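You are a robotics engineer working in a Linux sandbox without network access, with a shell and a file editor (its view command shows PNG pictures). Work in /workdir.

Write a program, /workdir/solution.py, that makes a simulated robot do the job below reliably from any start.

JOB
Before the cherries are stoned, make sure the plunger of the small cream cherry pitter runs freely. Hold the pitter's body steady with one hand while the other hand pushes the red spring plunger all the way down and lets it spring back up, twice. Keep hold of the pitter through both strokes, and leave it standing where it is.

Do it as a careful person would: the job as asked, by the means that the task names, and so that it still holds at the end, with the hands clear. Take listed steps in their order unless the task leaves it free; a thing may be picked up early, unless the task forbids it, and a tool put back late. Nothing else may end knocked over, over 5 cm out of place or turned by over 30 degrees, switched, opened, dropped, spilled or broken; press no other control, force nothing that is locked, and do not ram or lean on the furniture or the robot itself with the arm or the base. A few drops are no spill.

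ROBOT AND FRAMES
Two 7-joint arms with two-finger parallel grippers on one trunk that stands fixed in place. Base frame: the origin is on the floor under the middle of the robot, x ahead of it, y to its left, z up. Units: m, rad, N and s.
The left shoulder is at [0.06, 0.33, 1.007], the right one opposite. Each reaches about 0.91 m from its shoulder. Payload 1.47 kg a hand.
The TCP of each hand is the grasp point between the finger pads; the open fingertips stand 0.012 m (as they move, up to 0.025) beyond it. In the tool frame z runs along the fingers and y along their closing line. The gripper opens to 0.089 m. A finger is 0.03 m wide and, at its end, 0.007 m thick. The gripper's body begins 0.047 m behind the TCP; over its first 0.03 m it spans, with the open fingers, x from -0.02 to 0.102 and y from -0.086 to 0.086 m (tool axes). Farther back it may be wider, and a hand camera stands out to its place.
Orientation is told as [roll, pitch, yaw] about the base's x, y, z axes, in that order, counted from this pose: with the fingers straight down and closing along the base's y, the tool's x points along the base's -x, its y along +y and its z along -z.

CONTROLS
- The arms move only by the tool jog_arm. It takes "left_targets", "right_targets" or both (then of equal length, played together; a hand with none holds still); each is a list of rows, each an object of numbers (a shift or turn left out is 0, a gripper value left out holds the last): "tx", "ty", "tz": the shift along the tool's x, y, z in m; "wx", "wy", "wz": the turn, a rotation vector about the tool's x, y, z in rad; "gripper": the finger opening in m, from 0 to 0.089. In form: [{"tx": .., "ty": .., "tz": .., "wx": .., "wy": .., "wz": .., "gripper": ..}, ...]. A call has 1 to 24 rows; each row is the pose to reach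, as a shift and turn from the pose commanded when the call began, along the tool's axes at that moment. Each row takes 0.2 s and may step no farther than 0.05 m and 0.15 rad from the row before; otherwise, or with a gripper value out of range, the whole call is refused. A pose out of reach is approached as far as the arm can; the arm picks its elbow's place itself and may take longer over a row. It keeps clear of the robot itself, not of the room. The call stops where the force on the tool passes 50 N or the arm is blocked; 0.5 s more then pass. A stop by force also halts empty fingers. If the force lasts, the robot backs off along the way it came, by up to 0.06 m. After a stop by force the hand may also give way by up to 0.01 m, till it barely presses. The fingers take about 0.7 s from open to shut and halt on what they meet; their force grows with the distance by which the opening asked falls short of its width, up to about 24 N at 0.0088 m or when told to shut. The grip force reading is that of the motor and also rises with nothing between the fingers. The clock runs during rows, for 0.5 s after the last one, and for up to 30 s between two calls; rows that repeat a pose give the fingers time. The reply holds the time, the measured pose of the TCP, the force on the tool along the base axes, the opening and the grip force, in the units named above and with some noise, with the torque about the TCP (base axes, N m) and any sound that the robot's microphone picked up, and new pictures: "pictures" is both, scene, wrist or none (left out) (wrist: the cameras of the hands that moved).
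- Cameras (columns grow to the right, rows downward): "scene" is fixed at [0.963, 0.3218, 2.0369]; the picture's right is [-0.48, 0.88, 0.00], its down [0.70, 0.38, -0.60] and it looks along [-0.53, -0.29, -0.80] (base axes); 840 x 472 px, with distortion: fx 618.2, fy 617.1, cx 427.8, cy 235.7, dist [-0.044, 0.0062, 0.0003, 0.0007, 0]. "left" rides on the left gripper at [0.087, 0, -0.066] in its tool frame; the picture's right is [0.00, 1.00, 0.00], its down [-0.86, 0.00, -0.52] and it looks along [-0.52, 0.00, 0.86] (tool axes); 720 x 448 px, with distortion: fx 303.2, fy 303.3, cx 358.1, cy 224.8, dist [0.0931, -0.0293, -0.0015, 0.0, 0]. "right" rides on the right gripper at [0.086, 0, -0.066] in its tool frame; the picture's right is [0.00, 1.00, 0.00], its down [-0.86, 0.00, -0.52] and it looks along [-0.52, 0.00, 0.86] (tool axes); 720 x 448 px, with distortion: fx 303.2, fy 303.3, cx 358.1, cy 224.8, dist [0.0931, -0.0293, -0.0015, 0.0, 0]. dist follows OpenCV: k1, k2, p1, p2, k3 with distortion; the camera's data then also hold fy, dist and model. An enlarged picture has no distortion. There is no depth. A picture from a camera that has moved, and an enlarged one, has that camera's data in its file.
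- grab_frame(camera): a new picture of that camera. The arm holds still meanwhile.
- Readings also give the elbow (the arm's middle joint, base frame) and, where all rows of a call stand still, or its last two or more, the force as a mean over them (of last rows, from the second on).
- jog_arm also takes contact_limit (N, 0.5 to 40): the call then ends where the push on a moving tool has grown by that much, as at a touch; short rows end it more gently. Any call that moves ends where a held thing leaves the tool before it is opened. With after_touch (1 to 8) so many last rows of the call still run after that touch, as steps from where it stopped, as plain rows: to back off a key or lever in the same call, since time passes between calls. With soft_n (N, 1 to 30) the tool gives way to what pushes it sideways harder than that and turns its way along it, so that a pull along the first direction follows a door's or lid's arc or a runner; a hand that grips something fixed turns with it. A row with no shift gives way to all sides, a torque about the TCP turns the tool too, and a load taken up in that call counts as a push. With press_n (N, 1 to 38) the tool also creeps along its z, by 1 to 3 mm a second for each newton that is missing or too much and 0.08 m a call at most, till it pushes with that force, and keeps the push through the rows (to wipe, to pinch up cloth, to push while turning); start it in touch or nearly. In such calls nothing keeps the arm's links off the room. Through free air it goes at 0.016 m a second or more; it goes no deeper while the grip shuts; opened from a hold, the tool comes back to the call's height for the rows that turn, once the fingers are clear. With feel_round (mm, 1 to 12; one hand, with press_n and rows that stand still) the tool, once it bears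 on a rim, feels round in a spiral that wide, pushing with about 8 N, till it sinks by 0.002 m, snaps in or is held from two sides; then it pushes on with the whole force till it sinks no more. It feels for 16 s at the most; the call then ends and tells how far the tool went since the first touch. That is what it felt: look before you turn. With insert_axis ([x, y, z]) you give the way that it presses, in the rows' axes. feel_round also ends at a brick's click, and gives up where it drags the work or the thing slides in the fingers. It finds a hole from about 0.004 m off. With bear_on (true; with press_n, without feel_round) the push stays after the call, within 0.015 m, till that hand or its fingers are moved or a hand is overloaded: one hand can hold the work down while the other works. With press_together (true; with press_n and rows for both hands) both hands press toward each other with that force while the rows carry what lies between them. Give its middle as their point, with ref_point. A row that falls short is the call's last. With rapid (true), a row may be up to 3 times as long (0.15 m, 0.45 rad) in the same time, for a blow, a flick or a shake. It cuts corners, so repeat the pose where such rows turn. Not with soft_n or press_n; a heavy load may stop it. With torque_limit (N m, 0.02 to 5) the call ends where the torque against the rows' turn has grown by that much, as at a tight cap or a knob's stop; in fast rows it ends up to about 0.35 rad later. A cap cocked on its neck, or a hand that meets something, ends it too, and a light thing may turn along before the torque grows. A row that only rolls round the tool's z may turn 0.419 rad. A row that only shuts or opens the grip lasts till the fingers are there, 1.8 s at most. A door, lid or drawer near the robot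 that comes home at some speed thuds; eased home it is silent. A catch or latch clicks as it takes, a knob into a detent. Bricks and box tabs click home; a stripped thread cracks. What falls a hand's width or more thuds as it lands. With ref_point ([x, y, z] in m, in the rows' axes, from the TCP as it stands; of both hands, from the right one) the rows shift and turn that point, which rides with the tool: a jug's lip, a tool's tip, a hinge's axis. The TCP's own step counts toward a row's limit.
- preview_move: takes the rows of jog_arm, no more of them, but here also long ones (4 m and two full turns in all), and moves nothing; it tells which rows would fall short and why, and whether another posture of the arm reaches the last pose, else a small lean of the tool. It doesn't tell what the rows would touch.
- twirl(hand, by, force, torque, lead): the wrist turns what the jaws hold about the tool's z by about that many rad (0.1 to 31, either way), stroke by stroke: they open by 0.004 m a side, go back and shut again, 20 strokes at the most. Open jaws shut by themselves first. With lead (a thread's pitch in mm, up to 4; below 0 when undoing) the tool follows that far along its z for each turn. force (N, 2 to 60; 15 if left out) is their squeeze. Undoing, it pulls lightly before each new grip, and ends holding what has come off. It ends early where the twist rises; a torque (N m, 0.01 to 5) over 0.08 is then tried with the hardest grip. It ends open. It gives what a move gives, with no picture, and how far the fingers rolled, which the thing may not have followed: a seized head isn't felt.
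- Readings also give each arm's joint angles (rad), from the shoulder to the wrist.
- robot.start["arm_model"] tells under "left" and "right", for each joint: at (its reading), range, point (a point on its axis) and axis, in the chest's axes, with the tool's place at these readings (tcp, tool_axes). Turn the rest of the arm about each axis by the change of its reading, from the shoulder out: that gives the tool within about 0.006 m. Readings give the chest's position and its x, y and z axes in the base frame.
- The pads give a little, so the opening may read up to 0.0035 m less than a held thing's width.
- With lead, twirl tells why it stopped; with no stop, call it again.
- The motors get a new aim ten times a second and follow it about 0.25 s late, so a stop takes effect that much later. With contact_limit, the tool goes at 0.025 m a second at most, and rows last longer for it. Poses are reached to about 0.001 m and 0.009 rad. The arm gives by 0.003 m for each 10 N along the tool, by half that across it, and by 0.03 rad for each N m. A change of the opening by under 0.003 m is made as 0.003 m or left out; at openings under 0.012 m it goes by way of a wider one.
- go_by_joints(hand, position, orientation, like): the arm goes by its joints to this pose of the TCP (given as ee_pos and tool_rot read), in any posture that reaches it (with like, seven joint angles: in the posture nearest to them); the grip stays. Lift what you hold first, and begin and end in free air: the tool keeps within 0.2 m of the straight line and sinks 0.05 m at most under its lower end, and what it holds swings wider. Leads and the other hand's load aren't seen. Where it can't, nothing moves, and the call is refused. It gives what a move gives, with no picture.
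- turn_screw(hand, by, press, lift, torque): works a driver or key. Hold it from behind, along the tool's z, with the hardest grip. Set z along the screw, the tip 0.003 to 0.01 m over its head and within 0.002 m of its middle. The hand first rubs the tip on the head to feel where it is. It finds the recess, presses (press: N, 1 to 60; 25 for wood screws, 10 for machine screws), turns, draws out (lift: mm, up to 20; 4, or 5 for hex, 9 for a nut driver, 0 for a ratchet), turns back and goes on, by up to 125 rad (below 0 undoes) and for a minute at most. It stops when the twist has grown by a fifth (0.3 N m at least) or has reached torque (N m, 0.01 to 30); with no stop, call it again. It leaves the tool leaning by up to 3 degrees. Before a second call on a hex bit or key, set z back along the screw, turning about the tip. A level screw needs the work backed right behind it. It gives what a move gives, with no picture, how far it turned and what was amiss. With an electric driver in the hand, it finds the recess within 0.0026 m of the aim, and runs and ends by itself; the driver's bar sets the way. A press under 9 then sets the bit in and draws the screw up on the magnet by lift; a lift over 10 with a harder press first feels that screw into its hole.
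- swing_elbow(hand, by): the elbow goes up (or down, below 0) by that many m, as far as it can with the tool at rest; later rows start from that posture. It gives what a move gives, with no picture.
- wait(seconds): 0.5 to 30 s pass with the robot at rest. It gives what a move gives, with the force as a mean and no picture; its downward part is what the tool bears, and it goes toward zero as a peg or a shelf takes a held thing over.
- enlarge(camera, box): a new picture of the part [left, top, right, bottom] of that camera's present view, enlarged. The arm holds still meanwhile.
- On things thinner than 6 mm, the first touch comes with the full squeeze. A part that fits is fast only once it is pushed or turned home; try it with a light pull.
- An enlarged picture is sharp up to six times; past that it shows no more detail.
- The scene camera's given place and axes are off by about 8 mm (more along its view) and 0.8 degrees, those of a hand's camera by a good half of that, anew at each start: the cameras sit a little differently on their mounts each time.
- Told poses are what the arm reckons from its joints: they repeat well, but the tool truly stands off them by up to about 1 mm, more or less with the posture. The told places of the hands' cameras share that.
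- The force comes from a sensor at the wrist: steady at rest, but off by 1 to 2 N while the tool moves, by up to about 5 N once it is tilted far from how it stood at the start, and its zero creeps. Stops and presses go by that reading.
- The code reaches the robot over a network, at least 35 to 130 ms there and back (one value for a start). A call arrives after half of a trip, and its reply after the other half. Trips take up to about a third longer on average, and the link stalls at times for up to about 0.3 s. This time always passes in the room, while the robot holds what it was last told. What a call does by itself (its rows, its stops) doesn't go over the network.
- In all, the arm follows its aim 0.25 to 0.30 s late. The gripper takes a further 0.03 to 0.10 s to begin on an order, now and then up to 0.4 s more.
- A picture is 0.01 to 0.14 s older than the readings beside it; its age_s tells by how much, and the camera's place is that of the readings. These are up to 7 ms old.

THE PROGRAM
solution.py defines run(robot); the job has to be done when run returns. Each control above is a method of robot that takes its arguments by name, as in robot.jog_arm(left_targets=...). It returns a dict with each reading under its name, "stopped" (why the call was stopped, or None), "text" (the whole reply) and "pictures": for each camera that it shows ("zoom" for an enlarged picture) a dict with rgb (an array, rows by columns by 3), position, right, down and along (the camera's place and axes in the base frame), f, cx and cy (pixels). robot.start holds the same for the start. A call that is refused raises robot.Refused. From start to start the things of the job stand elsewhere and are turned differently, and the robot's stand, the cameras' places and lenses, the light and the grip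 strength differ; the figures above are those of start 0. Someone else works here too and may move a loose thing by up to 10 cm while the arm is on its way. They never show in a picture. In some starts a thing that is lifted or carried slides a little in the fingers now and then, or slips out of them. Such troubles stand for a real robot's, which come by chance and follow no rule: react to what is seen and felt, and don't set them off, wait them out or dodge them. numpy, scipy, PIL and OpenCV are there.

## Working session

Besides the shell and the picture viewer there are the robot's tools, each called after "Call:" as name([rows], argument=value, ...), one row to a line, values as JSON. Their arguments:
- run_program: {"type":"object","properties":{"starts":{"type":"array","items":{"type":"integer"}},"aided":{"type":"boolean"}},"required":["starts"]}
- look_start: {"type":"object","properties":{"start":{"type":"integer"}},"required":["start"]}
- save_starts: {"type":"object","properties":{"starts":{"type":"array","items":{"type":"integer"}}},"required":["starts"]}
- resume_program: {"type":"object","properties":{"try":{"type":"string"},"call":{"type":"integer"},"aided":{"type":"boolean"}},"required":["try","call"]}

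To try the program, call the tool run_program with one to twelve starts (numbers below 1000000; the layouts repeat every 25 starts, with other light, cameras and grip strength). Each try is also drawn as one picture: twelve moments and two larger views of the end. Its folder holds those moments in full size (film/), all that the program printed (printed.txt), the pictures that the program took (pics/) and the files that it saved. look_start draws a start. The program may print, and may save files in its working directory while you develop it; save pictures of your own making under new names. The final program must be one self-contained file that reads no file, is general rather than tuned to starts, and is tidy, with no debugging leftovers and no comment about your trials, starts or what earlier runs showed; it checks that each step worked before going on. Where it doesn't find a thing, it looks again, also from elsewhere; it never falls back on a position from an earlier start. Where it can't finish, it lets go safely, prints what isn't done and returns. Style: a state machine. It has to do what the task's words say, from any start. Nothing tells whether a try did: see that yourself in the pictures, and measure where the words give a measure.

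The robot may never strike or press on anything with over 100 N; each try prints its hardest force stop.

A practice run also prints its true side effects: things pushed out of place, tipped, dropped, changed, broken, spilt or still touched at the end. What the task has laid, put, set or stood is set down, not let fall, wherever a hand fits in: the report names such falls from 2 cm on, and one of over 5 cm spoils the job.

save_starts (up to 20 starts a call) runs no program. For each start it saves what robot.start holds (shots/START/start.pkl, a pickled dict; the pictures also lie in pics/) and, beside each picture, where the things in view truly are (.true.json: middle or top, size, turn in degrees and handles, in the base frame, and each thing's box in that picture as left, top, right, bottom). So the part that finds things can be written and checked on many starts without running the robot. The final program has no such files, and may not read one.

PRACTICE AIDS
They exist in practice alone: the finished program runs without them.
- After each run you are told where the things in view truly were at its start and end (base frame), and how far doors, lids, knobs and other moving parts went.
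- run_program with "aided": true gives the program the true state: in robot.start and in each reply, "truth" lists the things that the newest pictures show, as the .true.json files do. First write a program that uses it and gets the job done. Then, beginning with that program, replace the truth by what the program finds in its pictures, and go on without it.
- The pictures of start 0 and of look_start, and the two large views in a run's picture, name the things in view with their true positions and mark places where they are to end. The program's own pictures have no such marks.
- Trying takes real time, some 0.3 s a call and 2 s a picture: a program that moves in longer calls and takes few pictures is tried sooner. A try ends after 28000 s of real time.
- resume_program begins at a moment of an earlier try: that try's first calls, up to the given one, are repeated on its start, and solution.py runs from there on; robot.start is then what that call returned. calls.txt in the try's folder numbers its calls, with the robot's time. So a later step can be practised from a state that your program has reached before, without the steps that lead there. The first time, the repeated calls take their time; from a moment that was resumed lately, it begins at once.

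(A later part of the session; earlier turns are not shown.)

```bash
cd /workdir; python3 - <<E
import json,pickle,os,numpy as np
for i in sorted(map(int,os.listdir('shots'))):
    T={}
    for c in ['scene','left','right']:
        for x in json.load(open('shots/%d/pics/000_%s.true.json'%(i,c)))['things']: T[x['name']]=x
    d=pickle.load(open('shots/%d/start.pkl'%i,'rb'))
    p=T['cherry pitter']; s=T['seltzer maker']; l=T.get('pecan sheller lever')
    print(i,p['centre'],p['yaw'],p['size'],'| selt',np.round(np.array(s['centre'])-p['centre'],3)[:2],s['yaw'],'| lever',np.round(np.array(l['pivot'])-p['centre'],3)[:2],l['now'],d['left_ee_pos'],d['right_ee_pos'],d['chest position'], [k for k in T if k not in ('cherry pitter','seltzer maker','pecan sheller lever','pitter plunger','gas key','sealing collar')])
E
```

```text
0 [0.541, 0.0, 0.969] 90.0 [0.09, 0.111, 0.138] | selt [ 0.054 -0.25 ] 90.0 | lever [0.015 0.23 ] 80.0 [0.2984, 0.1164, 1.2834] [0.2928, -0.1304, 1.2835] [0.0001, 0.0, 1.0072] []
1 [0.639, -0.1, 0.969] 90.0 [0.09, 0.111, 0.138] | selt [-0.044 -0.15 ] 90.0 | lever [-0.083  0.33 ] 80.0 [0.3103, 0.0799, 1.2835] [0.2795, -0.1573, 1.2836] [-0.0001, 0.0, 1.007] []
2 [0.751, 0.0, 0.969] 90.0 [0.09, 0.111, 0.138] | selt [-0.206 -0.25 ] 90.0 | lever [-0.245  0.23 ] 80.0 [0.2943, 0.1257, 1.2835] [0.2899, -0.1364, 1.2831] [0.0001, 0.0001, 1.0071] []
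3 [0.584, 0.0, 0.969] 90.0 [0.09, 0.111, 0.138] | selt [ 0.061 -0.25 ] 90.0 | lever [0.022 0.23 ] 80.0 [0.2997, 0.1145, 1.2833] [0.2854, -0.1457, 1.2837] [-0.0, 0.0001, 1.0072] []
4 [0.639, 0.158, 0.969] 90.0 [0.09, 0.111, 0.138] | selt [-0.044 -0.358] 90.0 | lever [-0.083  0.122] 80.0 [0.3249, 0.2193, 1.283] [0.3138, -0.0644, 1.2832] [-0.0, 0.0001, 1.0071] []
5 [0.611, 0.0, 0.969] 90.0 [0.09, 0.111, 0.138] | selt [ 0.034 -0.25 ] 90.0 | lever [-0.005  0.23 ] 80.0 [0.3056, 0.0966, 1.2833] [0.305, -0.0975, 1.2834] [-0.0001, -0.0001, 1.0069] []
6 [0.639, -0.115, 0.969] 90.0 [0.09, 0.111, 0.138] | selt [-0.044 -0.135] 90.0 | lever [-0.083  0.345] 80.0 [0.3153, 0.0533, 1.2832] [0.2565, -0.1916, 1.3344] [-0.0, 0.0001, 1.0071] []
7 [0.689, -0.049, 0.969] 90.0 [0.09, 0.111, 0.138] | selt [-0.044 -0.151] 90.0 | lever [-0.083  0.329] 80.0 [0.3021, 0.1062, 1.2832] [0.2781, -0.1583, 1.2832] [0.0003, -0.0001, 1.0071] []
8 [0.594, 0.0, 0.969] 90.0 [0.09, 0.111, 0.138] | selt [ 0.051 -0.25 ] 90.0 | lever [0.012 0.23 ] 80.0 [0.302, 0.1072, 1.3036] [0.2982, -0.1153, 1.2831] [-0.0, -0.0001, 1.0072] []
9 [0.589, -0.047, 0.969] 90.0 [0.09, 0.111, 0.138] | selt [-0.044 -0.153] 90.0 | lever [-0.083  0.327] 80.0 [0.2999, 0.1128, 1.2836] [0.2924, -0.1314, 1.2836] [-0.0001, 0.0001, 1.0071] ['ice crusher crank']
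10 [0.589, 0.093, 0.969] 90.0 [0.09, 0.111, 0.138] | selt [-0.044 -0.343] 90.0 | lever [-0.083  0.137] 80.0 [0.2575, 0.1903, 1.3386] [0.3057, -0.0961, 1.2835] [0.0001, 0.0, 1.0068] []
11 [0.639, -0.061, 0.969] 90.0 [0.09, 0.111, 0.138] | selt [-0.044 -0.139] 90.0 | lever [-0.083  0.341] 80.0 [0.3037, 0.1, 1.284] [0.2877, -0.1414, 1.2835] [-0.0, -0.0001, 1.0069] []
12 [0.544, 0.0, 0.969] 90.0 [0.09, 0.111, 0.138] | selt [ 0.051 -0.25 ] 90.0 | lever [0.012 0.23 ] 80.0 [0.3052, 0.0972, 1.2836] [0.2923, -0.1307, 1.2836] [0.0001, 0.0, 1.0069] []
13 [0.639, 0.116, 0.969] 90.0 [0.09, 0.111, 0.138] | selt [-0.044 -0.366] 90.0 | lever [-0.083  0.114] 80.0 [0.2618, 0.1848, 1.3095] [0.316, -0.0516, 1.2833] [-0.0001, -0.0001, 1.0072] []
14 [0.639, -0.145, 0.969] 90.0 [0.09, 0.111, 0.138] | selt [-0.044 -0.155] 90.0 | lever [-0.083  0.325] 80.0 [0.3177, 0.0419, 1.3202] [0.3317, -0.2082, 1.2834] [0.0, 0.0, 1.0069] []
15 [0.639, -0.16, 0.969] 90.0 [0.09, 0.111, 0.138] | selt [-0.044 -0.14 ] 90.0 | lever [-0.083  0.34 ] 80.0 [0.3145, 0.0604, 1.2834] [0.3328, -0.2068, 1.2832] [0.0, -0.0001, 1.007] []
16 [0.552, 0.0, 0.969] 90.0 [0.09, 0.111, 0.138] | selt [ 0.043 -0.25 ] 90.0 | lever [0.004 0.23 ] 80.0 [0.2988, 0.1158, 1.2834] [0.292, -0.1314, 1.2834] [0.0, 0.0001, 1.007] []
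17 [0.639, 0.061, 0.969] 90.0 [0.09, 0.111, 0.138] | selt [-0.044 -0.361] 90.0 | lever [-0.083  0.119] 80.0 [0.285, 0.1459, 1.3223] [0.3097, -0.0797, 1.2833] [0.0, 0.0, 1.007] []
18 [0.639, 0.071, 0.969] 90.0 [0.09, 0.111, 0.138] | selt [-0.044 -0.371] 90.0 | lever [-0.083  0.109] 80.0 [0.2906, 0.1345, 1.2837] [0.3127, -0.0684, 1.2831] [-0.0001, -0.0, 1.0071] []
19 [0.689, 0.122, 0.969] 90.0 [0.09, 0.111, 0.138] | selt [-0.044 -0.372] 90.0 | lever [-0.083  0.108] 80.0 [0.3127, 0.2355, 1.2829] [0.3078, -0.089, 1.2832] [-0.0001, 0.0001, 1.0071] []
20 [0.589, -0.116, 0.969] 90.0 [0.09, 0.111, 0.138] | selt [-0.044 -0.134] 90.0 | lever [-0.083  0.346] 80.0 [0.3144, 0.0622, 1.2835] [0.3038, -0.2475, 1.2837] [0.0, -0.0, 1.007] ['ice crusher crank']
21 [0.601, -0.05, 0.969] 90.0 [0.09, 0.111, 0.138] | selt [ 0.044 -0.25 ] 90.0 | lever [0.005 0.23 ] 80.0 [0.2969, 0.1203, 1.306] [0.289, -0.137, 1.2834] [0.0, 0.0, 1.007] []
22 [0.689, -0.111, 0.969] 90.0 [0.09, 0.111, 0.138] | selt [-0.044 -0.139] 90.0 | lever [-0.083  0.341] 80.0 [0.3147, 0.0595, 1.2828] [0.2782, -0.1587, 1.2832] [0.0, -0.0002, 1.0071] []
23 [0.605, 0.0, 0.969] 90.0 [0.09, 0.111, 0.138] | selt [ 0.04 -0.25] 90.0 | lever [0.001 0.23 ] 80.0 [0.2825, 0.1515, 1.2835] [0.2992, -0.1144, 1.2839] [-0.0001, -0.0, 1.0069] []
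24 [0.58, -0.05, 0.969] 90.0 [0.09, 0.111, 0.138] | selt [ 0.065 -0.25 ] 90.0 | lever [0.026 0.23 ] 80.0 [0.3062, 0.0922, 1.2834] [0.2763, -0.1624, 1.2833] [0.0001, -0.0001, 1.0069] []
25 [0.541, 0.0, 0.969] 90.0 [0.09, 0.111, 0.138] | selt [ 0.054 -0.25 ] 90.0 | lever [0.015 0.23 ] 80.0 [0.2874, 0.1406, 1.2834] [0.2987, -0.1171, 1.283] [0.0001, 0.0, 1.0069] []
26 [0.639, -0.1, 0.969] 90.0 [0.09, 0.111, 0.138] | selt [-0.044 -0.15 ] 90.0 | lever [-0.083  0.33 ] 80.0 [0.3161, 0.0493, 1.2837] [0.3354, -0.2012, 1.2837] [0.0001, 0.0, 1.0071] ['ice crusher crank']
27 [0.751, 0.0, 0.969] 90.0 [0.09, 0.111, 0.138] | selt [-0.206 -0.25 ] 90.0 | lever [-0.245  0.23 ] 80.0 [0.2974, 0.1179, 1.2833] [0.3048, -0.1005, 1.2832] [0.0, -0.0002, 1.0068] []
54 [0.639, 0.158, 0.969] 90.0 [0.09, 0.111, 0.138] | selt [-0.044 -0.358] 90.0 | lever [-0.083  0.122] 80.0 [0.3257, 0.2178, 1.2831] [0.3137, -0.065, 1.2837] [0.0, 0.0, 1.0069] []
106 [0.639, -0.115, 0.969] 90.0 [0.09, 0.111, 0.138] | selt [-0.044 -0.135] 90.0 | lever [-0.083  0.345] 80.0 [0.3141, 0.0633, 1.2831] [0.3288, -0.2129, 1.2834] [-0.0, 0.0001, 1.0072] ['ice crusher crank']
```

```bash
cd /workdir; cat > common.py <<'E'
import numpy as np, cv2
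from scipy.spatial.transform import Rotation as Rot
R0=np.diag([-1.,1,-1])
def rot_of(rpy): return Rot.from_euler('xyz',rpy).as_matrix()@R0
def rpy_of(R): return Rot.from_matrix(R@R0.T).as_euler('xyz')
def pose(r,h): return np.array(r[h+'_ee_pos'],float), rot_of(r[h+'_tool_rot'])
def rows_to(p0,R_0,p1,R1,grip=None,step=0.04,turn=0.13):
    d=R_0.T@(p1-p0); w=Rot.from_matrix(R_0.T@R1).as_rotvec()
    n=max(1,int(np.ceil(max(np.linalg.norm(d)/step,np.linalg.norm(w)/turn))))
    out=[]
    for k in range(1,n+1):
        r=dict(zip(['tx','ty','tz','wx','wy','wz'],map(float,np.r_[d,w]*k/n)))
        if grip is not None: r['gripper']=grip
        out.append(r)
    return out
def aim(az,dip):
    z=np.array([np.cos(dip)*np.cos(az),np.cos(dip)*np.sin(az),-np.sin(dip)])
    x=np.array([np.sin(dip)*np.cos(az),np.sin(dip)*np.sin(az),np.cos(dip)])
    return np.c_[x,np.cross(z,x),z]
E
cat common.py > solution.py; cat >> solution.py <<'E'
import pickle
def run(robot):
    r=robot.start
    print(r['truth'] if 'truth' in r else None)
    T={t['name']:t for t in r['truth']}
    b=T['cherry pitter']['box']
    P=r['pictures']['scene']
    c=np.array(T['pitter plunger']['centre'])-[0,0,0.09]-P['position']
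    u=P['cx']+P['f']*(c@P['right'])/(c@P['along']); v=P['cy']+P['f']*(c@P['down'])/(c@P['along'])
    z=robot.enlarge(camera='scene',box=[int(u-110),int(v-85),int(u+110),min(472,int(v+85))])
    print(z['text'])
    print({k:v for k,v in z['pictures']['zoom'].items() if k!='rgb'})
    z=robot.enlarge(camera='scene',box=[330,20,840,330])
    p,R=pose(r,'left')
    print(robot.preview_move(left_targets=rows_to(p,R,p+[0.1,0,0],R))['text'])
    print(robot.preview_move(left_targets=rows_to(p,R,p+[0.5,0,0],R))['text'])
    x=robot.preview_move(left_targets=rows_to(p,R,p+[0.5,0,0],R))
    print(x.keys())
E
```

```text
(no output)
```

Call:
run_program(starts=[3,8], aided=true)

```text
start 3: the program crashed; ended at 0 s after 0 calls; force stops 0; side effects: none; picture: runs/003_start3/film.png
truly, at the start (base frame, m): cherry pitter middle [0.584, 0.0, 0.969], turned 90.0 degrees; pitter plunger middle [0.595, 0.0, 1.096], slid to -0.0 (shut 0.0, open 0.066); seltzer maker middle [0.645, -0.25, 1.08], turned 90.0 degrees; pecan sheller lever middle [0.628, 0.23, 1.082], turned to 80.0 degrees (shut 0.0, open 80.0); gas key middle [0.68, -0.25, 1.262], slid to -0.0 (shut 0.0, open 0.002); sealing collar middle [0.684, -0.25, 1.198], slid to 0.0006 (shut 0.0, open 0.037)
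truly, at the end (base frame, m): cherry pitter middle [0.584, 0.0, 0.969], turned 90.0 degrees; pitter plunger middle [0.595, 0.0, 1.096], slid to -0.0 (shut 0.0, open 0.066); seltzer maker middle [0.645, -0.25, 1.08], turned 90.0 degrees; pecan sheller lever middle [0.628, 0.23, 1.082], turned to 80.0 degrees (shut 0.0, open 80.0); gas key middle [0.68, -0.25, 1.262], slid to -0.0 (shut 0.0, open 0.002); sealing collar middle [0.684, -0.25, 1.198], slid to 0.0006 (shut 0.0, open 0.037)
truly, parts that move: pitter plunger slides from 0 (shut) to 66 (open) mm: -0 at the start, -0 to -0 on the way, -0 at the end; pecan sheller lever turns from 0 (shut) to 80 (open) degrees: 80 at the start, 80 to 80 on the way, 80 at the end; gas key slides from 0 (shut) to 2 (open) mm: -0 at the start, -0 to -0 on the way, -0 at the end; sealing collar slides from 0 (shut) to 37 (open) mm: 0.6 at the start, 0.6 to 0.6 on the way, 0.6 at the end
[{'name': 'cherry pitter', 'centre': [0.584, 0.0, 0.969], 'size': [0.09, 0.111, 0.138], 'yaw': 90.0, 'tilt': 0, 'foot_top_z': [0.9, 1.038]}, {'name': 'pitter plunger', 'centre': [0.595, 0.0, 1.096], 'handles': [[0.595, 0.0, 1.122]], 'moves': 'slides', 'axis': [0.0, 0.0, -1.0], 'now': -0.0, 'shut_open': [0.0, 0.066]}, {'name': 'seltzer maker', 'centre': [0.645, -0.25, 1.08], 'size': [0.12, 0.19, 0.36], 'yaw': 90.0, 'tilt': 0, 'foot_top_z': [0.9, 1.26]}, {'name': 'pecan sheller lever', 'centre': [0.628, 0.23, 1.082], 'handles': [[0.64, 0.23, 1.151]], 'moves': 'turns', 'axis': [0.0, -1.0, 0.0], 'pivot': [0.606, 0.23, 0.959], 'now': 80.0, 'shut_open': [0.0, 80.0]}, {'name': 'gas key', 'centre': [0.68, -0.25, 1.262], 'handles': [[0.68, -0.25, 1.265]], 'moves': 'slides', 'axis': [0.0, 0.0, -1.0], 'now': -0.0, 'shut_open': [0.0, 0.002]}, {'name': 'sealing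 collar', 'centre': [0.684, -0.25, 1.198], 'handles': [[0.74, -0.25, 1.17]], 'moves': 'slides', 'axis': [0.0, 0.0, -1.0], 'now': 0.0006, 'shut_open': [0.0, 0.037]}]
Traceback (most recent call last):
  File "solution.py", line 25, in run
    b=T['cherry pitter']['box']
      ~~~~~~~~~~~~~~~~~~^^^^^^^
KeyError: 'box'

start 8: the program crashed; ended at 0 s after 0 calls; force stops 0; side effects: none; picture: runs/003_start8/film.png
truly, at the start (base frame, m): cherry pitter middle [0.594, 0.0, 0.969], turned 90.0 degrees; pitter plunger middle [0.605, 0.0, 1.096], slid to -0.0 (shut 0.0, open 0.066); seltzer maker middle [0.645, -0.25, 1.08], turned 90.0 degrees; gas key middle [0.68, -0.25, 1.262], slid to -0.0 (shut 0.0, open 0.002); pecan sheller lever middle [0.628, 0.23, 1.082], turned to 80.0 degrees (shut 0.0, open 80.0); sealing collar middle [0.684, -0.25, 1.198], slid to 0.0006 (shut 0.0, open 0.037)
truly, at the end (base frame, m): cherry pitter middle [0.594, 0.0, 0.969], turned 90.0 degrees; pitter plunger middle [0.605, 0.0, 1.096], slid to -0.0 (shut 0.0, open 0.066); seltzer maker middle [0.645, -0.25, 1.08], turned 90.0 degrees; gas key middle [0.68, -0.25, 1.262], slid to -0.0 (shut 0.0, open 0.002); pecan sheller lever middle [0.628, 0.23, 1.082], turned to 80.0 degrees (shut 0.0, open 80.0); sealing collar middle [0.684, -0.25, 1.198], slid to 0.0006 (shut 0.0, open 0.037)
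truly, parts that move: pitter plunger slides from 0 (shut) to 66 (open) mm: -0 at the start, -0 to -0 on the way, -0 at the end; gas key slides from 0 (shut) to 2 (open) mm: -0 at the start, -0 to -0 on the way, -0 at the end; pecan sheller lever turns from 0 (shut) to 80 (open) degrees: 80 at the start, 80 to 80 on the way, 80 at the end; sealing collar slides from 0 (shut) to 37 (open) mm: 0.6 at the start, 0.6 to 0.6 on the way, 0.6 at the end
[{'name': 'cherry pitter', 'centre': [0.594, 0.0, 0.969], 'size': [0.09, 0.111, 0.138], 'yaw': 90.0, 'tilt': 0, 'foot_top_z': [0.9, 1.038]}, {'name': 'pitter plunger', 'centre': [0.605, 0.0, 1.096], 'handles': [[0.605, 0.0, 1.122]], 'moves': 'slides', 'axis': [0.0, 0.0, -1.0], 'now': -0.0, 'shut_open': [0.0, 0.066]}, {'name': 'seltzer maker', 'centre': [0.645, -0.25, 1.08], 'size': [0.12, 0.19, 0.36], 'yaw': 90.0, 'tilt': 0, 'foot_top_z': [0.9, 1.26]}, {'name': 'gas key', 'centre': [0.68, -0.25, 1.262], 'handles': [[0.68, -0.25, 1.265]], 'moves': 'slides', 'axis': [0.0, 0.0, -1.0], 'now': -0.0, 'shut_open': [0.0, 0.002]}, {'name': 'pecan sheller lever', 'centre': [0.628, 0.23, 1.082], 'handles': [[0.64, 0.23, 1.151]], 'moves': 'turns', 'axis': [0.0, -1.0, 0.0], 'pivot': [0.606, 0.23, 0.959], 'now': 80.0, 'shut_open': [0.0, 80.0]}, {'name': 'sealing collar', 'centre': [0.684, -0.25, 1.198], 'handles': [[0.74, -0.25, 1.17]], 'moves': 'slides', 'axis': [0.0, 0.0, -1.0], 'now': 0.0006, 'shut_open': [0.0, 0.037]}]
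Traceback (most recent call last):
  File "solution.py", line 25, in run
    b=T['cherry pitter']['box']
      ~~~~~~~~~~~~~~~~~~^^^^^^^
KeyError: 'box'
```

```bash
cd /workdir; sed -i "/\['box'\]/d; /print(r\['truth'\]/d" solution.py
```

```text
(no output)
```

Call:
run_program(starts=[3], aided=true)

```text
start 3: the program ran to its end; ended at 0 s after 5 calls; force stops 0; side effects: none; picture: runs/004_start3/film.png
truly, at the start (base frame, m): cherry pitter middle [0.584, 0.0, 0.969], turned 90.0 degrees; pitter plunger middle [0.595, 0.0, 1.096], slid to -0.0 (shut 0.0, open 0.066); seltzer maker middle [0.645, -0.25, 1.08], turned 90.0 degrees; pecan sheller lever middle [0.628, 0.23, 1.082], turned to 80.0 degrees (shut 0.0, open 80.0); gas key middle [0.68, -0.25, 1.262], slid to -0.0 (shut 0.0, open 0.002); sealing collar middle [0.684, -0.25, 1.198], slid to 0.0006 (shut 0.0, open 0.037)
truly, at the end (base frame, m): cherry pitter middle [0.584, 0.0, 0.969], turned 90.0 degrees; pitter plunger middle [0.595, 0.0, 1.096], slid to -0.0 (shut 0.0, open 0.066); seltzer maker middle [0.645, -0.25, 1.08], turned 90.0 degrees; pecan sheller lever middle [0.628, 0.23, 1.082], turned to 80.0 degrees (shut 0.0, open 80.0); gas key middle [0.68, -0.25, 1.262], slid to -0.0 (shut 0.0, open 0.002); sealing collar middle [0.684, -0.25, 1.198], slid to 0.0006 (shut 0.0, open 0.037)
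truly, parts that move: pitter plunger slides from 0 (shut) to 66 (open) mm: -0 at the start, -0 to -0 on the way, -0 at the end; pecan sheller lever turns from 0 (shut) to 80 (open) degrees: 80 at the start, 80 to 80 on the way, 80 at the end; gas key slides from 0 (shut) to 2 (open) mm: -0 at the start, -0 to -0 on the way, -0 at the end; sealing collar slides from 0 (shut) to 37 (open) mm: 0.6 at the start, 0.6 to 0.6 on the way, 0.6 at the end
2.75 times; it has an f, cx and cy of its own
{'position': array([0.5293, 0.4694, 1.7012]), 'right': array([-0.9843,  0.1765,  0.    ]), 'down': array([ 0.125 ,  0.6969, -0.7062]), 'along': array([-0.1246, -0.6951, -0.7081]), 'f': 1698.4, 'cx': 733.4, 'cy': -124.8, 'age_s': 0.053}
every row is in reach
left hand would fall short: row 5, 6, 7, 8, 9, 10, 11, 12, 13 (row 5: the arm is stretched; short by 0.025 m and 0.0 rad; no clear posture reaches the last pose from here)
dict_keys(['stopped', 'text', 'left hand would fall short', 'truth', 'pictures'])
```

```bash
cd /workdir; ls -R runs/004_start3 | head -40; cat runs/004_start3/calls.txt
```

```text
runs/004_start3:
calls.txt
film
film.png
pics
printed.txt
solution.py

runs/004_start3/film:
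00_0s.png
01_0s.png
02_0s.png
03_0s.png
04_0s.png
05_0s.png
06_0s.png
07_0s.png
08_0s.png
09_0s.png
10_0s.png
11_0s.png

runs/004_start3/pics:
000_left.json
000_left.png
000_right.json
000_right.png
000_scene.json
000_scene.png
001_zoom.json
001_zoom.png
002_zoom.json
002_zoom.png
1 0.1 s enlarge
2 0.1 s enlarge
3 0.2 s preview_move
4 0.2 s preview_move
5 0.3 s preview_move
```

View /workdir/runs/004_start3/pics/001_zoom.png

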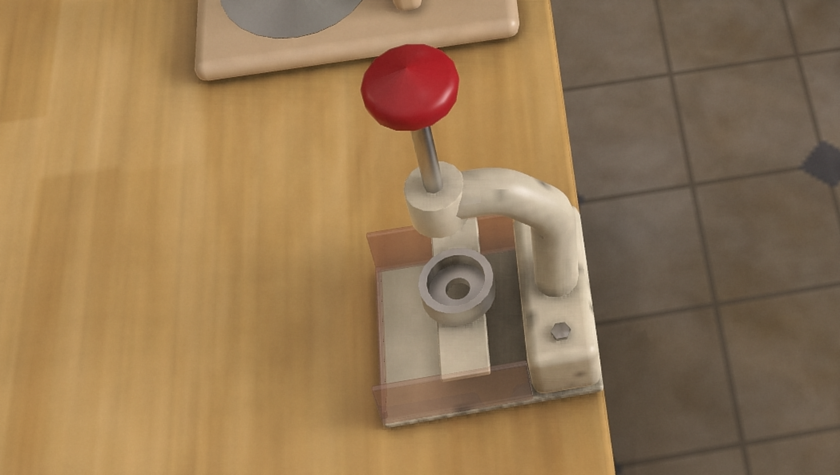

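View /workdir/runs/004_start3/film.png

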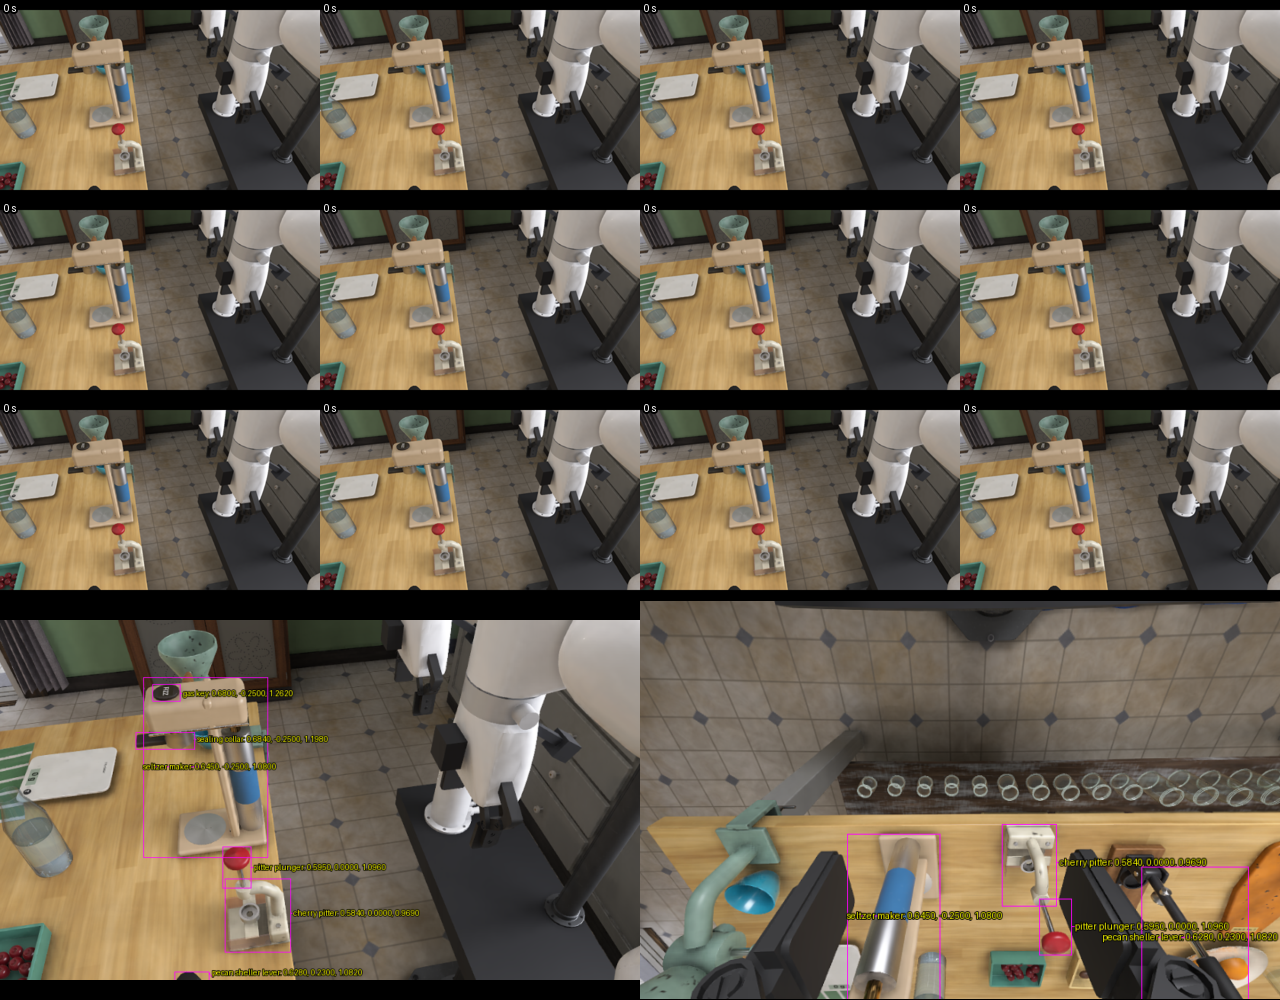

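```bash
cd /workdir; cat > kin.py <<'E'
import pickle, numpy as np
from common import *
AM=pickle.load(open('shots/0/start.pkl','rb'))['arm_model']; CH=np.array([0,0,1.007])
def fk(h,q):
    m=AM[h]; R=np.eye(3); t=np.zeros(3); pts=[];ax=[]
    for i in range(7):
        a=np.array(m['axis'][i]);a/=np.linalg.norm(a); p=np.array(m['point'][i])+CH
        pts.append(R@p+t); ax.append(R@a)
        Ri=Rot.from_rotvec(a*(q[i]-m['at'][i])).as_matrix()
        t=t+R@(p-Ri@p); R=R@Ri
    return R@(np.array(m['tcp'])+CH)+t, R@np.array(m['tool_axes']).T, np.array(pts), np.array(ax)
def ik(h,q,p,R,n=100):
    q=np.array(q,float); rg=np.array(AM[h]['range'])
    for _ in range(n):
        pp,RR,pts,ax=fk(h,q)
        e=np.r_[p-pp,0.3*Rot.from_matrix(R@RR.T).as_rotvec()]
        if np.linalg.norm(e)<1e-4: break
        J=np.r_[np.cross(ax,pp-pts).T,0.3*ax.T]
        q=np.clip(q+J.T@np.linalg.solve(J@J.T+1e-3*np.eye(6),e),rg[:,0],rg[:,1])
    return q,np.linalg.norm(e)
def path(h,q,p,R,n=15):
    p0,R_0,_,_=fk(h,q); w=Rot.from_matrix(R_0.T@R).as_rotvec()
    for k in range(1,n+1): q,e=ik(h,q,p0+(p-p0)*k/n,R_0@Rot.from_rotvec(w*k/n).as_matrix())
    return q,e
if __name__=='__main__':
  np.set_printoptions(precision=2,suppress=True,linewidth=200)
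  D=np.radians
  for h,s in (('left',1),('right',-1)):
    q=AM[h]['at']
    q,e=path(h,q,np.array([.3,.22*s,1.28]),aim(-s*np.pi/2,np.pi/2)); 
    q,e=path(h,q,np.array([.3,.22*s,1.28]),aim(0,np.pi/2)); print(h,'rolled',q,e)
    qs,e=path(h,q,np.array([.35,.16*s,1.17]),aim(D(-15*s),D(25))); print(h,'survey',qs,e,fk(h,qs)[2][[3,5]])
    for kx,ky in ((.552,0),(.762,0),(.65,-.16),(.65,.158),(.7,.122),(.7,-.111),(.6,-.116)):
        q,e=path(h,qs,np.array([kx-.052-.12,ky,1.02]),aim(0,D(20))); P=fk(h,q)[2]
        print(h,kx,ky,'standoff',q,round(e,3),P[3],P[5])
        q,e=path(h,q,np.array([kx-.052,ky,.975]),aim(0,D(20))); P=fk(h,q)[2]
        print(h,kx,ky,'hold    ',q,round(e,3),P[3],P[5])
        q,e=path(h,qs,np.array([kx-.01,ky,1.17]),aim(D(-30*s),D(42))); P=fk(h,q)[2]
        print(h,kx,ky,'push    ',q,round(e,3),P[3],P[5],round(np.linalg.norm(P[5]-P[0]),3))
E
python3 kin.py
```

```text
left rolled [ 0.03 -0.45  0.22  1.5   0.11  2.08  0.28] 1.156151683565979e-05
left survey [ 0.22 -1.32  0.37  2.85  0.22  0.46  0.15] 8.10089427374312e-05 [[-0.21  0.37  1.13]
 [ 0.11  0.24  1.21]]
left 0.552 0 standoff [-0.3  -1.25  1.4   2.65  0.38  0.23  0.94] 0.0 [-0.19  0.2   1.11] [0.13 0.06 1.06]
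left 0.552 0 hold     [-0.85 -1.09  1.65  2.48  0.35 -0.13  0.93] 0.0 [-0.07  0.1   1.14] [0.25 0.06 1.02]
left 0.552 0 push     [ 0.08 -0.2   0.5   2.04  0.07  0.44  0.04] 0.0 [0.04 0.31 1.3 ] [0.34 0.12 1.28] 0.444
left 0.762 0 standoff [-1.16 -0.95  1.69  2.24  0.31 -0.14  0.77] 0.0 [0.01 0.09 1.17] [0.34 0.05 1.05]
left 0.762 0 hold     [-1.67 -1.04  1.97  1.86  0.25 -0.2   0.8 ] 0.0 [0.13 0.07 1.14] [0.46 0.05 1.01]
left 0.762 0 push     [ 0.13  0.52  0.43  1.19 -0.23  0.63  0.02] 0.0 [0.24 0.28 1.24] [0.55 0.12 1.28] 0.599
left 0.65 -0.16 standoff [-0.9  -1.25  1.61  1.96  0.33  0.35  1.03] 0.0 [-0.07  0.08  1.1 ] [ 0.23 -0.09  1.07]
left 0.65 -0.16 hold     [-1.3  -1.28  1.77  1.71  0.34  0.22  1.02] 0.0 [0.03 0.04 1.08] [ 0.35 -0.1   1.02]
left 0.65 -0.16 push     [ 0.11  0.67  1.03  1.16 -1.04  0.87  0.67] 0.0 [0.26 0.26 1.22] [ 0.47 -0.01  1.29] 0.602
left 0.65 0.158 standoff [-0.58 -0.78  1.22  2.89  0.32 -0.41  0.56] 0.0 [-0.07  0.18  1.23] [0.22 0.2  1.04]
left 0.65 0.158 hold     [-1.44 -0.69  1.8   2.55  0.16 -0.63  0.64] 0.0 [0.08 0.13 1.23] [0.35 0.2  1.  ]
left 0.65 0.158 push     [ 0.45 -0.1  -0.19  1.94  0.38  0.51 -0.53] 0.0 [0.09 0.33 1.3 ] [0.42 0.24 1.29] 0.468
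left 0.7 0.122 standoff [-0.87 -0.75  1.45  2.68  0.32 -0.4   0.58] 0.0 [-0.03  0.15  1.23] [0.27 0.16 1.04]
left 0.7 0.122 hold     [-1.59 -0.78  1.92  2.33  0.16 -0.53  0.68] 0.0 [0.11 0.11 1.2 ] [0.4  0.17 1.  ]
left 0.7 0.122 push     [ 0.35  0.1  -0.06  1.72  0.36  0.53 -0.47] 0.0 [0.14 0.31 1.29] [0.47 0.21 1.28] 0.514
left 0.7 -0.111 standoff [-1.   -1.16  1.64  2.05  0.32  0.18  0.95] 0.0 [-0.04  0.07  1.12] [ 0.28 -0.05  1.06]
left 0.7 -0.111 hold     [-1.43 -1.21  1.83  1.74  0.32  0.08  0.95] 0.0 [0.07 0.05 1.1 ] [ 0.4  -0.05  1.02]
left 0.7 -0.111 push     [ 0.09  0.65  0.87  1.13 -0.84  0.78  0.49] 0.0 [0.26 0.27 1.22] [0.51 0.03 1.29] 0.606
left 0.6 -0.116 standoff [-0.67 -1.25  1.54  2.2   0.35  0.33  1.02] 0.0 [-0.12  0.12  1.1 ] [ 0.18 -0.05  1.07]
left 0.6 -0.116 hold     [-1.09 -1.23  1.73  2.01  0.36  0.12  1.  ] 0.0 [-0.02  0.06  1.1 ] [ 0.3  -0.05  1.02]
left 0.6 -0.116 push     [-0.15  0.36  1.06  1.55 -0.81  0.68  0.68] 0.0 [0.19 0.3  1.27] [0.42 0.04 1.29] 0.545
right rolled [ 0.02 -0.45  0.22  1.5   0.11  2.08  0.28] 1.1723966211063609e-05
right survey [ 0.22 -1.32  0.37  2.85  0.23  0.46  0.14] 8.207173525973982e-05 [[-0.21 -0.37  1.13]
 [ 0.11 -0.24  1.21]]
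right 0.552 0 standoff [-0.3  -1.25  1.4   2.65  0.39  0.24  0.93] 0.0 [-0.19 -0.2   1.11] [ 0.13 -0.06  1.06]
right 0.552 0 hold     [-0.85 -1.09  1.65  2.48  0.36 -0.13  0.92] 0.0 [-0.07 -0.1   1.14] [ 0.25 -0.06  1.02]
right 0.552 0 push     [ 0.07 -0.2   0.51  2.04  0.08  0.44  0.03] 0.0 [ 0.04 -0.31  1.3 ] [ 0.34 -0.12  1.28] 0.444
right 0.762 0 standoff [-1.16 -0.95  1.69  2.24  0.32 -0.14  0.76] 0.0 [ 0.01 -0.09  1.17] [ 0.34 -0.05  1.05]
right 0.762 0 hold     [-1.67 -1.04  1.97  1.85  0.26 -0.2   0.79] 0.0 [ 0.13 -0.07  1.14] [ 0.46 -0.05  1.01]
right 0.762 0 push     [ 0.13  0.52  0.45  1.19 -0.24  0.63  0.03] 0.0 [ 0.24 -0.28  1.24] [ 0.55 -0.12  1.28] 0.599
right 0.65 -0.16 standoff [-0.58 -0.77  1.22  2.89  0.34 -0.41  0.54] 0.0 [-0.07 -0.18  1.23] [ 0.22 -0.2   1.04]
right 0.65 -0.16 hold     [-1.44 -0.68  1.81  2.55  0.17 -0.64  0.63] 0.0 [ 0.09 -0.13  1.23] [ 0.35 -0.2   1.  ]
right 0.65 -0.16 push     [ 0.44 -0.1  -0.18  1.94  0.38  0.51 -0.53] 0.0 [ 0.08 -0.33  1.3 ] [ 0.42 -0.24  1.29] 0.468
right 0.65 0.158 standoff [-0.9  -1.25  1.61  1.97  0.34  0.35  1.02] 0.0 [-0.07 -0.08  1.1 ] [0.23 0.09 1.07]
right 0.65 0.158 hold     [-1.3  -1.28  1.77  1.71  0.35  0.21  1.01] 0.0 [ 0.03 -0.04  1.08] [0.35 0.09 1.02]
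right 0.65 0.158 push     [ 0.1   0.67  1.04  1.17 -1.04  0.87  0.67] 0.0 [ 0.26 -0.26  1.22] [0.47 0.01 1.29] 0.601
right 0.7 0.122 standoff [-1.01 -1.18  1.64  2.01  0.33  0.21  0.96] 0.0 [-0.04 -0.07  1.11] [0.28 0.06 1.06]
right 0.7 0.122 hold     [-1.44 -1.24  1.83  1.7   0.33  0.11  0.95] 0.0 [ 0.07 -0.04  1.09] [0.4  0.06 1.02]
right 0.7 0.122 push     [ 0.12  0.69  0.91  1.08 -0.9   0.82  0.51] 0.0 [ 0.27 -0.26  1.21] [ 0.51 -0.02  1.29] 0.612
right 0.7 -0.111 standoff [-0.87 -0.77  1.47  2.66  0.33 -0.37  0.6 ] 0.0 [-0.03 -0.14  1.22] [ 0.27 -0.15  1.05]
right 0.7 -0.111 hold     [-1.57 -0.8   1.91  2.31  0.18 -0.5   0.69] 0.0 [ 0.11 -0.11  1.2 ] [ 0.4  -0.16  1.  ]
right 0.7 -0.111 push     [ 0.31  0.11  0.    1.71  0.33  0.52 -0.43] 0.0 [ 0.14 -0.3   1.29] [ 0.48 -0.2   1.28] 0.516
right 0.6 -0.116 standoff [-0.35 -1.03  1.25  2.92  0.36 -0.15  0.72] 0.0 [-0.15 -0.2   1.17] [ 0.18 -0.17  1.05]
right 0.6 -0.116 hold     [-1.12 -0.82  1.66  2.64  0.22 -0.51  0.77] 0.0 [ 0.01 -0.11  1.2 ] [ 0.3  -0.17  1.01]
right 0.6 -0.116 push     [ 0.35 -0.22  0.01  2.07  0.27  0.47 -0.35] 0.0 [ 0.05 -0.33  1.3 ] [ 0.38 -0.21  1.28] 0.436
```

```bash
cd /workdir; cat common.py > solution.py; cat >> solution.py <<'E'
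D=np.radians
np.set_printoptions(precision=4,suppress=True,linewidth=200)
class W:
    def __init__(s,robot): s.robot=robot; s.r=robot.start
    def move(s,goals,pictures='none',tag='',**kw):
        n=1
        for h,(p,R,g) in goals.items(): n=max(n,len(rows_to(*pose(s.r,h),p,R)))
        a={}
        for h,(p,R,g) in goals.items():
            p0,Ra=pose(s.r,h); v=np.r_[Ra.T@(p-p0),Rot.from_matrix(Ra.T@R).as_rotvec()]
            a[h+'_targets']=[dict(zip(['tx','ty','tz','wx','wy','wz','gripper'],map(float,np.r_[v*k/n,g]))) for k in range(1,n+1)]
        s.r=s.robot.jog_arm(pictures=pictures,**a,**kw)
        for h,(p,R,g) in goals.items():
            p0,Ra=pose(s.r,h)
            print(tag,h,'t',s.r['time'],'err',p0-p,round(np.linalg.norm(Rot.from_matrix(Ra.T@R).as_rotvec()),3),'q',s.r[h+'_joint angles'],'el',s.r[h+'_elbow'],'F',s.r[h+'_wrist_force'],s.r[h+'_grip_width'],s.r['stopped'])
        return s.r
def run(robot):
    w=W(robot)
    T={t['name']:t for t in robot.start['truth']}
    K=np.array(T['pitter plunger']['handles'][0])
    S={'left':1,'right':-1}
    w.move({h:(np.array([.3,.22*s,1.28]),aim(-s*np.pi/2,np.pi/2),.089) for h,s in S.items()},tag='half')
    w.move({h:(np.array([.35,.2*s,1.2]),aim(D(-25*s),D(35)),.089) for h,s in S.items()},'both',tag='survey')
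    print(w.r['text'])
    P='right' if T['pecan sheller lever']['pivot'][1]-K[1]<0.18 else 'left'; H='left' if P=='right' else 'right'
    post=K+[-.052,0,-.147]; RH=aim(0,D(20)); RP=aim(D(-30*S[P]),D(45))
    w.move({H:(post-0.12*RH[:,2]+[0,0,0.04],RH,.089),P:(np.array([.35,.28*S[P],1.25]),aim(D(-30*S[P]),D(45)),.089)},'both',tag='standoff')
    w.move({H:(post-0.06*RH[:,2],RH,.06)},'both',tag='near')
    w.move({H:(post,RH,.06)},'both',tag='around',contact_limit=4)
    w.move({P:(K+[0,0,.03]-0.08*RP[:,2],RP,0)},'both',tag='over')
    w.move({P:(K+[0,0,.015]-0.025*RP[:,2],RP,0)},'both',tag='over2')
    print(w.r['text'])
E
```

```text
(no output)
```

Call:
run_program(starts=[3,6], aided=true)

```text
start 3: the program ran to its end; ended at 17 s after 7 calls; force stops 0; side effects: none; picture: runs/005_start3/film.png
truly, at the start (base frame, m): cherry pitter middle [0.584, 0.0, 0.969], turned 90.0 degrees; pitter plunger middle [0.595, 0.0, 1.096], slid to -0.0 (shut 0.0, open 0.066); seltzer maker middle [0.645, -0.25, 1.08], turned 90.0 degrees; pecan sheller lever middle [0.628, 0.23, 1.082], turned to 80.0 degrees (shut 0.0, open 80.0); gas key middle [0.68, -0.25, 1.262], slid to -0.0 (shut 0.0, open 0.002); sealing collar middle [0.684, -0.25, 1.198], slid to 0.0006 (shut 0.0, open 0.037)
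truly, at the end (base frame, m): cherry pitter middle [0.584, 0.0, 0.969], turned 90.0 degrees; pitter plunger middle [0.595, 0.0, 1.096], slid to -0.0 (shut 0.0, open 0.066); pecan sheller lever middle [0.628, 0.23, 1.082], turned to 80.0 degrees (shut 0.0, open 80.0); seltzer maker middle [0.645, -0.25, 1.08], turned 90.0 degrees; sealing collar middle [0.684, -0.25, 1.198], slid to 0.0006 (shut 0.0, open 0.037); pecan sheller middle [0.72, 0.23, 0.937], turned 90.0 degrees; gas key middle [0.68, -0.25, 1.262], slid to -0.0 (shut 0.0, open 0.002)
truly, parts that move: pitter plunger slides from 0 (shut) to 66 (open) mm: -0 at the start, -0 to -0 on the way, -0 at the end; pecan sheller lever turns from 0 (shut) to 80 (open) degrees: 80 at the start, 80 to 80 on the way, 80 at the end; gas key slides from 0 (shut) to 2 (open) mm: -0 at the start, -0 to -0 on the way, -0 at the end; sealing collar slides from 0 (shut) to 37 (open) mm: 0.6 at the start, 0.6 to 0.6 on the way, 0.6 at the end; ice crusher crank turns from 0 (shut) to 360 (open) degrees: -0 at the start, -0 to -0 on the way, -0 at the end
]
left_torque: [-0.07, -0.17, 0.02]
left_grip_width: 0.0888
left_grip_force: 0.0
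left_joint angles: [0.031, -1.246, 0.187, 2.63, 0.524, 0.845, -0.422]
left_elbow: [-0.201, 0.328, 1.15]
right_ee_pos: [0.3504, -0.1998, 1.2002]
right_tool_rot: [0.002, 0.962, -2.7]
right_wrist_force: [-0.8, -0.3, 0.2]
right_torque: [-0.01, -0.04, -0.08]
right_grip_width: 0.0888
right_grip_force: 0.1
right_joint angles: [0.134, -1.234, 0.143, 2.642, 0.407, 0.798, -0.33]
right_elbow: [-0.1979, -0.3573, 1.153]
left joints allow a turn about the tool's z of: [3.84, -3.84]
right joints allow a turn about the tool's z of: [3.84, -3.84]
chest position: [-0.0, 0.0001, 1.0072]
chest axes: [[1.0, 0.0, 0.0], [0.0, 1.0, 0.0], [0.0, 0.0, 1.0]]
standoff right t 8.8 err [0.0001 0.0012 0.0001] 0.007 q [-0.469, -1.122, 1.335, 2.552, 0.311, 0.155, 0.86] el [-0.148, -0.1669, 1.1449] F [-1.1, -0.8, 0.5] 0.0888 None
standoff left t 8.8 err [-0.0001 -0.0003 -0.0004] 0.004 q [0.019, -1.033, -0.072, 2.299, 0.353, 1.197, -0.574] el [-0.165, 0.3381, 1.2022] F [-0.8, 0.1, -0.8] 0.0888 None
near right t 10.1 err [ 0.0004 -0.0005 -0.0003] 0.002 q [-0.763, -1.073, 1.573, 2.505, 0.319, -0.072, 0.918] el [-0.0901, -0.1141, 1.146] F [-1.2, -1.0, 0.6] 0.0599 None
around right t 13.0 err [-0.0007 -0.0002  0.0008] 0.004 q [-1.019, -1.045, 1.7, 2.384, 0.291, -0.178, 0.92] el [-0.03, -0.084, 1.148] F [-1.2, -0.7, 0.4] 0.0599 None
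over left t 15.5 err [ 0.0002 -0.0007 -0.001 ] 0.004 q [-0.087, -0.239, 0.579, 1.916, 0.201, 0.646, -0.099] el [0.0362, 0.2991, 1.3021] F [-0.7, 0.3, -0.8] 0.0 None
over2 left t 16.6 err [-0.0002  0.0004  0.0001] 0.007 q [-0.113, -0.086, 0.649, 1.936, 0.063, 0.496, -0.016] el [0.08, 0.2999, 1.3019] F [-1.0, 0.5, -0.8] 0.0 None
time: 16.6
left_ee_pos: [0.5795, 0.0092, 1.1548]
left_tool_rot: [-0.004, 0.78, 2.611]
left_wrist_force: [-1.0, 0.5, -0.8]
left_torque: [-0.09, -0.17, 0.01]
left_grip_width: 0.0
left_grip_force: 19.5
left_joint angles: [-0.113, -0.086, 0.649, 1.936, 0.063, 0.496, -0.016]
left_elbow: [0.08, 0.2999, 1.3019]
right_ee_pos: [0.5423, -0.0007, 0.9759]
right_tool_rot: [0.002, 1.218, -3.14]
right_wrist_force: [-1.3, -1.0, 0.6]
right_torque: [0.01, 0.04, 0.01]
right_grip_width: 0.0599
right_grip_force: 0.0
right_joint angles: [-1.019, -1.045, 1.698, 2.386, 0.291, -0.18, 0.918]
right_elbow: [-0.03, -0.084, 1.148]
left joints allow a turn about the tool's z of: [2.967, -3.665]
chest position: [-0.0, 0.0001, 1.0072]
chest axes: [[1.0, 0.0, 0.0], [0.0, 1.0, 0.0], [0.0, 0.0, 1.0]]

start 6: the program ran to its end; ended at 17 s after 7 calls; force stops 0; side effects: none; picture: runs/005_start6/film.png
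truly, at the start (base frame, m): cherry pitter middle [0.639, -0.115, 0.969], turned 90.0 degrees; pitter plunger middle [0.65, -0.115, 1.096], slid to -0.0 (shut 0.0, open 0.066); pecan sheller lever middle [0.578, 0.23, 1.082], turned to 80.0 degrees (shut 0.0, open 80.0); gas key middle [0.63, -0.25, 1.262], slid to -0.0 (shut 0.0, open 0.002); seltzer maker middle [0.595, -0.25, 1.08], turned 90.0 degrees; sealing collar middle [0.634, -0.25, 1.198], slid to 0.0006 (shut 0.0, open 0.037)
truly, at the end (base frame, m): cherry pitter middle [0.639, -0.115, 0.969], turned 90.0 degrees; pitter plunger middle [0.65, -0.115, 1.096], slid to -0.0 (shut 0.0, open 0.066); sealing collar middle [0.634, -0.25, 1.198], slid to 0.0006 (shut 0.0, open 0.037); seltzer maker middle [0.595, -0.25, 1.08], turned 90.0 degrees; gas key middle [0.63, -0.25, 1.262], slid to -0.0 (shut 0.0, open 0.002); pecan sheller lever middle [0.578, 0.23, 1.082], turned to 80.0 degrees (shut 0.0, open 80.0); pecan sheller middle [0.67, 0.23, 0.937], turned 90.0 degrees; ice crusher crank middle [0.62, -0.467, 1.129], turned to -0.0 degrees (shut 0.0, open 360.0); cherry middle [0.941, -0.003, 0.917], turned 60.0 degrees; seltzer bottle middle [0.95, -0.22, 1.005], turned -90.0 degrees; cherry middle [0.94, 0.026, 0.917], turned -65.0 degrees; cherry middle [0.941, 0.054, 0.917], turned 75.0 degrees; cherry middle [0.967, -0.012, 0.917], turned 113.0 degrees; cherry middle [0.961, 0.012, 0.917], turned 64.0 degrees; cherry punnet middle [0.98, 0.02, 0.917], turned -90.0 degrees; cherry middle [0.989, -0.001, 0.917], turned -177.0 degrees
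truly, parts that move: pitter plunger slides from 0 (shut) to 66 (open) mm: -0 at the start, -0 to -0 on the way, -0 at the end; pecan sheller lever turns from 0 (shut) to 80 (open) degrees: 80 at the start, 80 to 80 on the way, 80 at the end; gas key slides from 0 (shut) to 2 (open) mm: -0 at the start, -0 to -0 on the way, -0 at the end; sealing collar slides from 0 (shut) to 37 (open) mm: 0.6 at the start, 0.6 to 0.6 on the way, 0.6 at the end; ice crusher crank turns from 0 (shut) to 360 (open) degrees: -0 at the start, -0 to -0 on the way, -0 at the end

left_torque: [0.07, 0.01, 0.07]
left_grip_width: 0.0889
left_grip_force: 0.1
left_joint angles: [0.093, -1.241, 0.162, 2.639, 0.452, 0.815, -0.36]
left_elbow: [-0.2, 0.346, 1.151]
right_ee_pos: [0.3498, -0.1999, 1.2002]
right_tool_rot: [0.003, 0.962, -2.707]
right_wrist_force: [0.1, 0.0, -0.2]
right_torque: [0.01, -0.02, 0.01]
right_grip_width: 0.0889
right_grip_force: 0.0
right_joint angles: [0.169, -1.232, 0.129, 2.646, 0.354, 0.785, -0.283]
right_elbow: [-0.197, -0.3671, 1.153]
left joints allow a turn about the tool's z of: [3.84, -3.84]
right joints allow a turn about the tool's z of: [3.84, -3.84]
chest position: [-0.0001, 0.0001, 1.0071]
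chest axes: [[1.0, 0.0, 0.0001], [0.0, 1.0, 0.0], [-0.0001, 0.0, 1.0]]
standoff right t 8.1 err [-0.      0.0007 -0.0006] 0.008 q [-0.55, -0.834, 1.255, 2.733, 0.55, -0.222, 0.384] el [-0.0901, -0.1802, 1.2158] F [0.5, 0.3, 0.2] 0.0889 None
standoff left t 8.1 err [ 0.0006 -0.0001  0.0001] 0.004 q [0.103, -1.033, -0.101, 2.297, 0.284, 1.182, -0.52] el [-0.163, 0.359, 1.2021] F [0.4, -0.3, 0.4] 0.0889 None
near right t 9.5 err [-0.0004 -0.0006 -0.0001] 0.001 q [-1.031, -0.71, 1.651, 2.632, 0.469, -0.48, 0.478] el [0.005, -0.1361, 1.2259] F [0.1, 0.2, -0.4] 0.0601 None
around right t 12.5 err [ 0.0002 -0.0007 -0.0005] 0.006 q [-1.381, -0.723, 1.864, 2.471, 0.353, -0.532, 0.539] el [0.0711, -0.1191, 1.2171] F [0.3, 0.6, -0.3] 0.0601 None
over left t 15.7 err [-0.     -0.0004 -0.0005] 0.002 q [0.103, 0.243, 0.681, 1.454, -0.419, 0.749, 0.38] el [0.1662, 0.2859, 1.2818] F [-0.1, -0.3, -0.3] 0.0 None
over2 left t 16.9 err [-0.0008 -0.0005  0.0004] 0.002 q [0.18, 0.386, 0.621, 1.419, -0.541, 0.668, 0.45] el [0.2021, 0.273, 1.262] F [0.4, -0.6, -0.3] 0.0 None
time: 16.9
left_ee_pos: [0.6339, -0.1067, 1.1551]
left_tool_rot: [0.0, 0.784, 2.616]
left_wrist_force: [0.4, -0.6, -0.3]
left_torque: [0.03, 0.0, 0.02]
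left_grip_width: 0.0
left_grip_force: 22.6
left_joint angles: [0.18, 0.386, 0.621, 1.419, -0.541, 0.668, 0.45]
left_elbow: [0.2021, 0.273, 1.262]
right_ee_pos: [0.5981, -0.1158, 0.9746]
right_tool_rot: [0.009, 1.217, -3.135]
right_wrist_force: [0.8, 0.3, -0.2]
right_torque: [-0.03, 0.0, -0.03]
right_grip_width: 0.0601
right_grip_force: 0.1
right_joint angles: [-1.379, -0.723, 1.864, 2.471, 0.354, -0.532, 0.539]
right_elbow: [0.07, -0.119, 1.217]
left joints allow a turn about the tool's z of: [3.665, -2.793]
chest position: [0.0001, 0.0001, 1.0071]
chest axes: [[1.0, 0.0, -0.0001], [0.0, 1.0, 0.0], [0.0001, 0.0, 1.0]]
```

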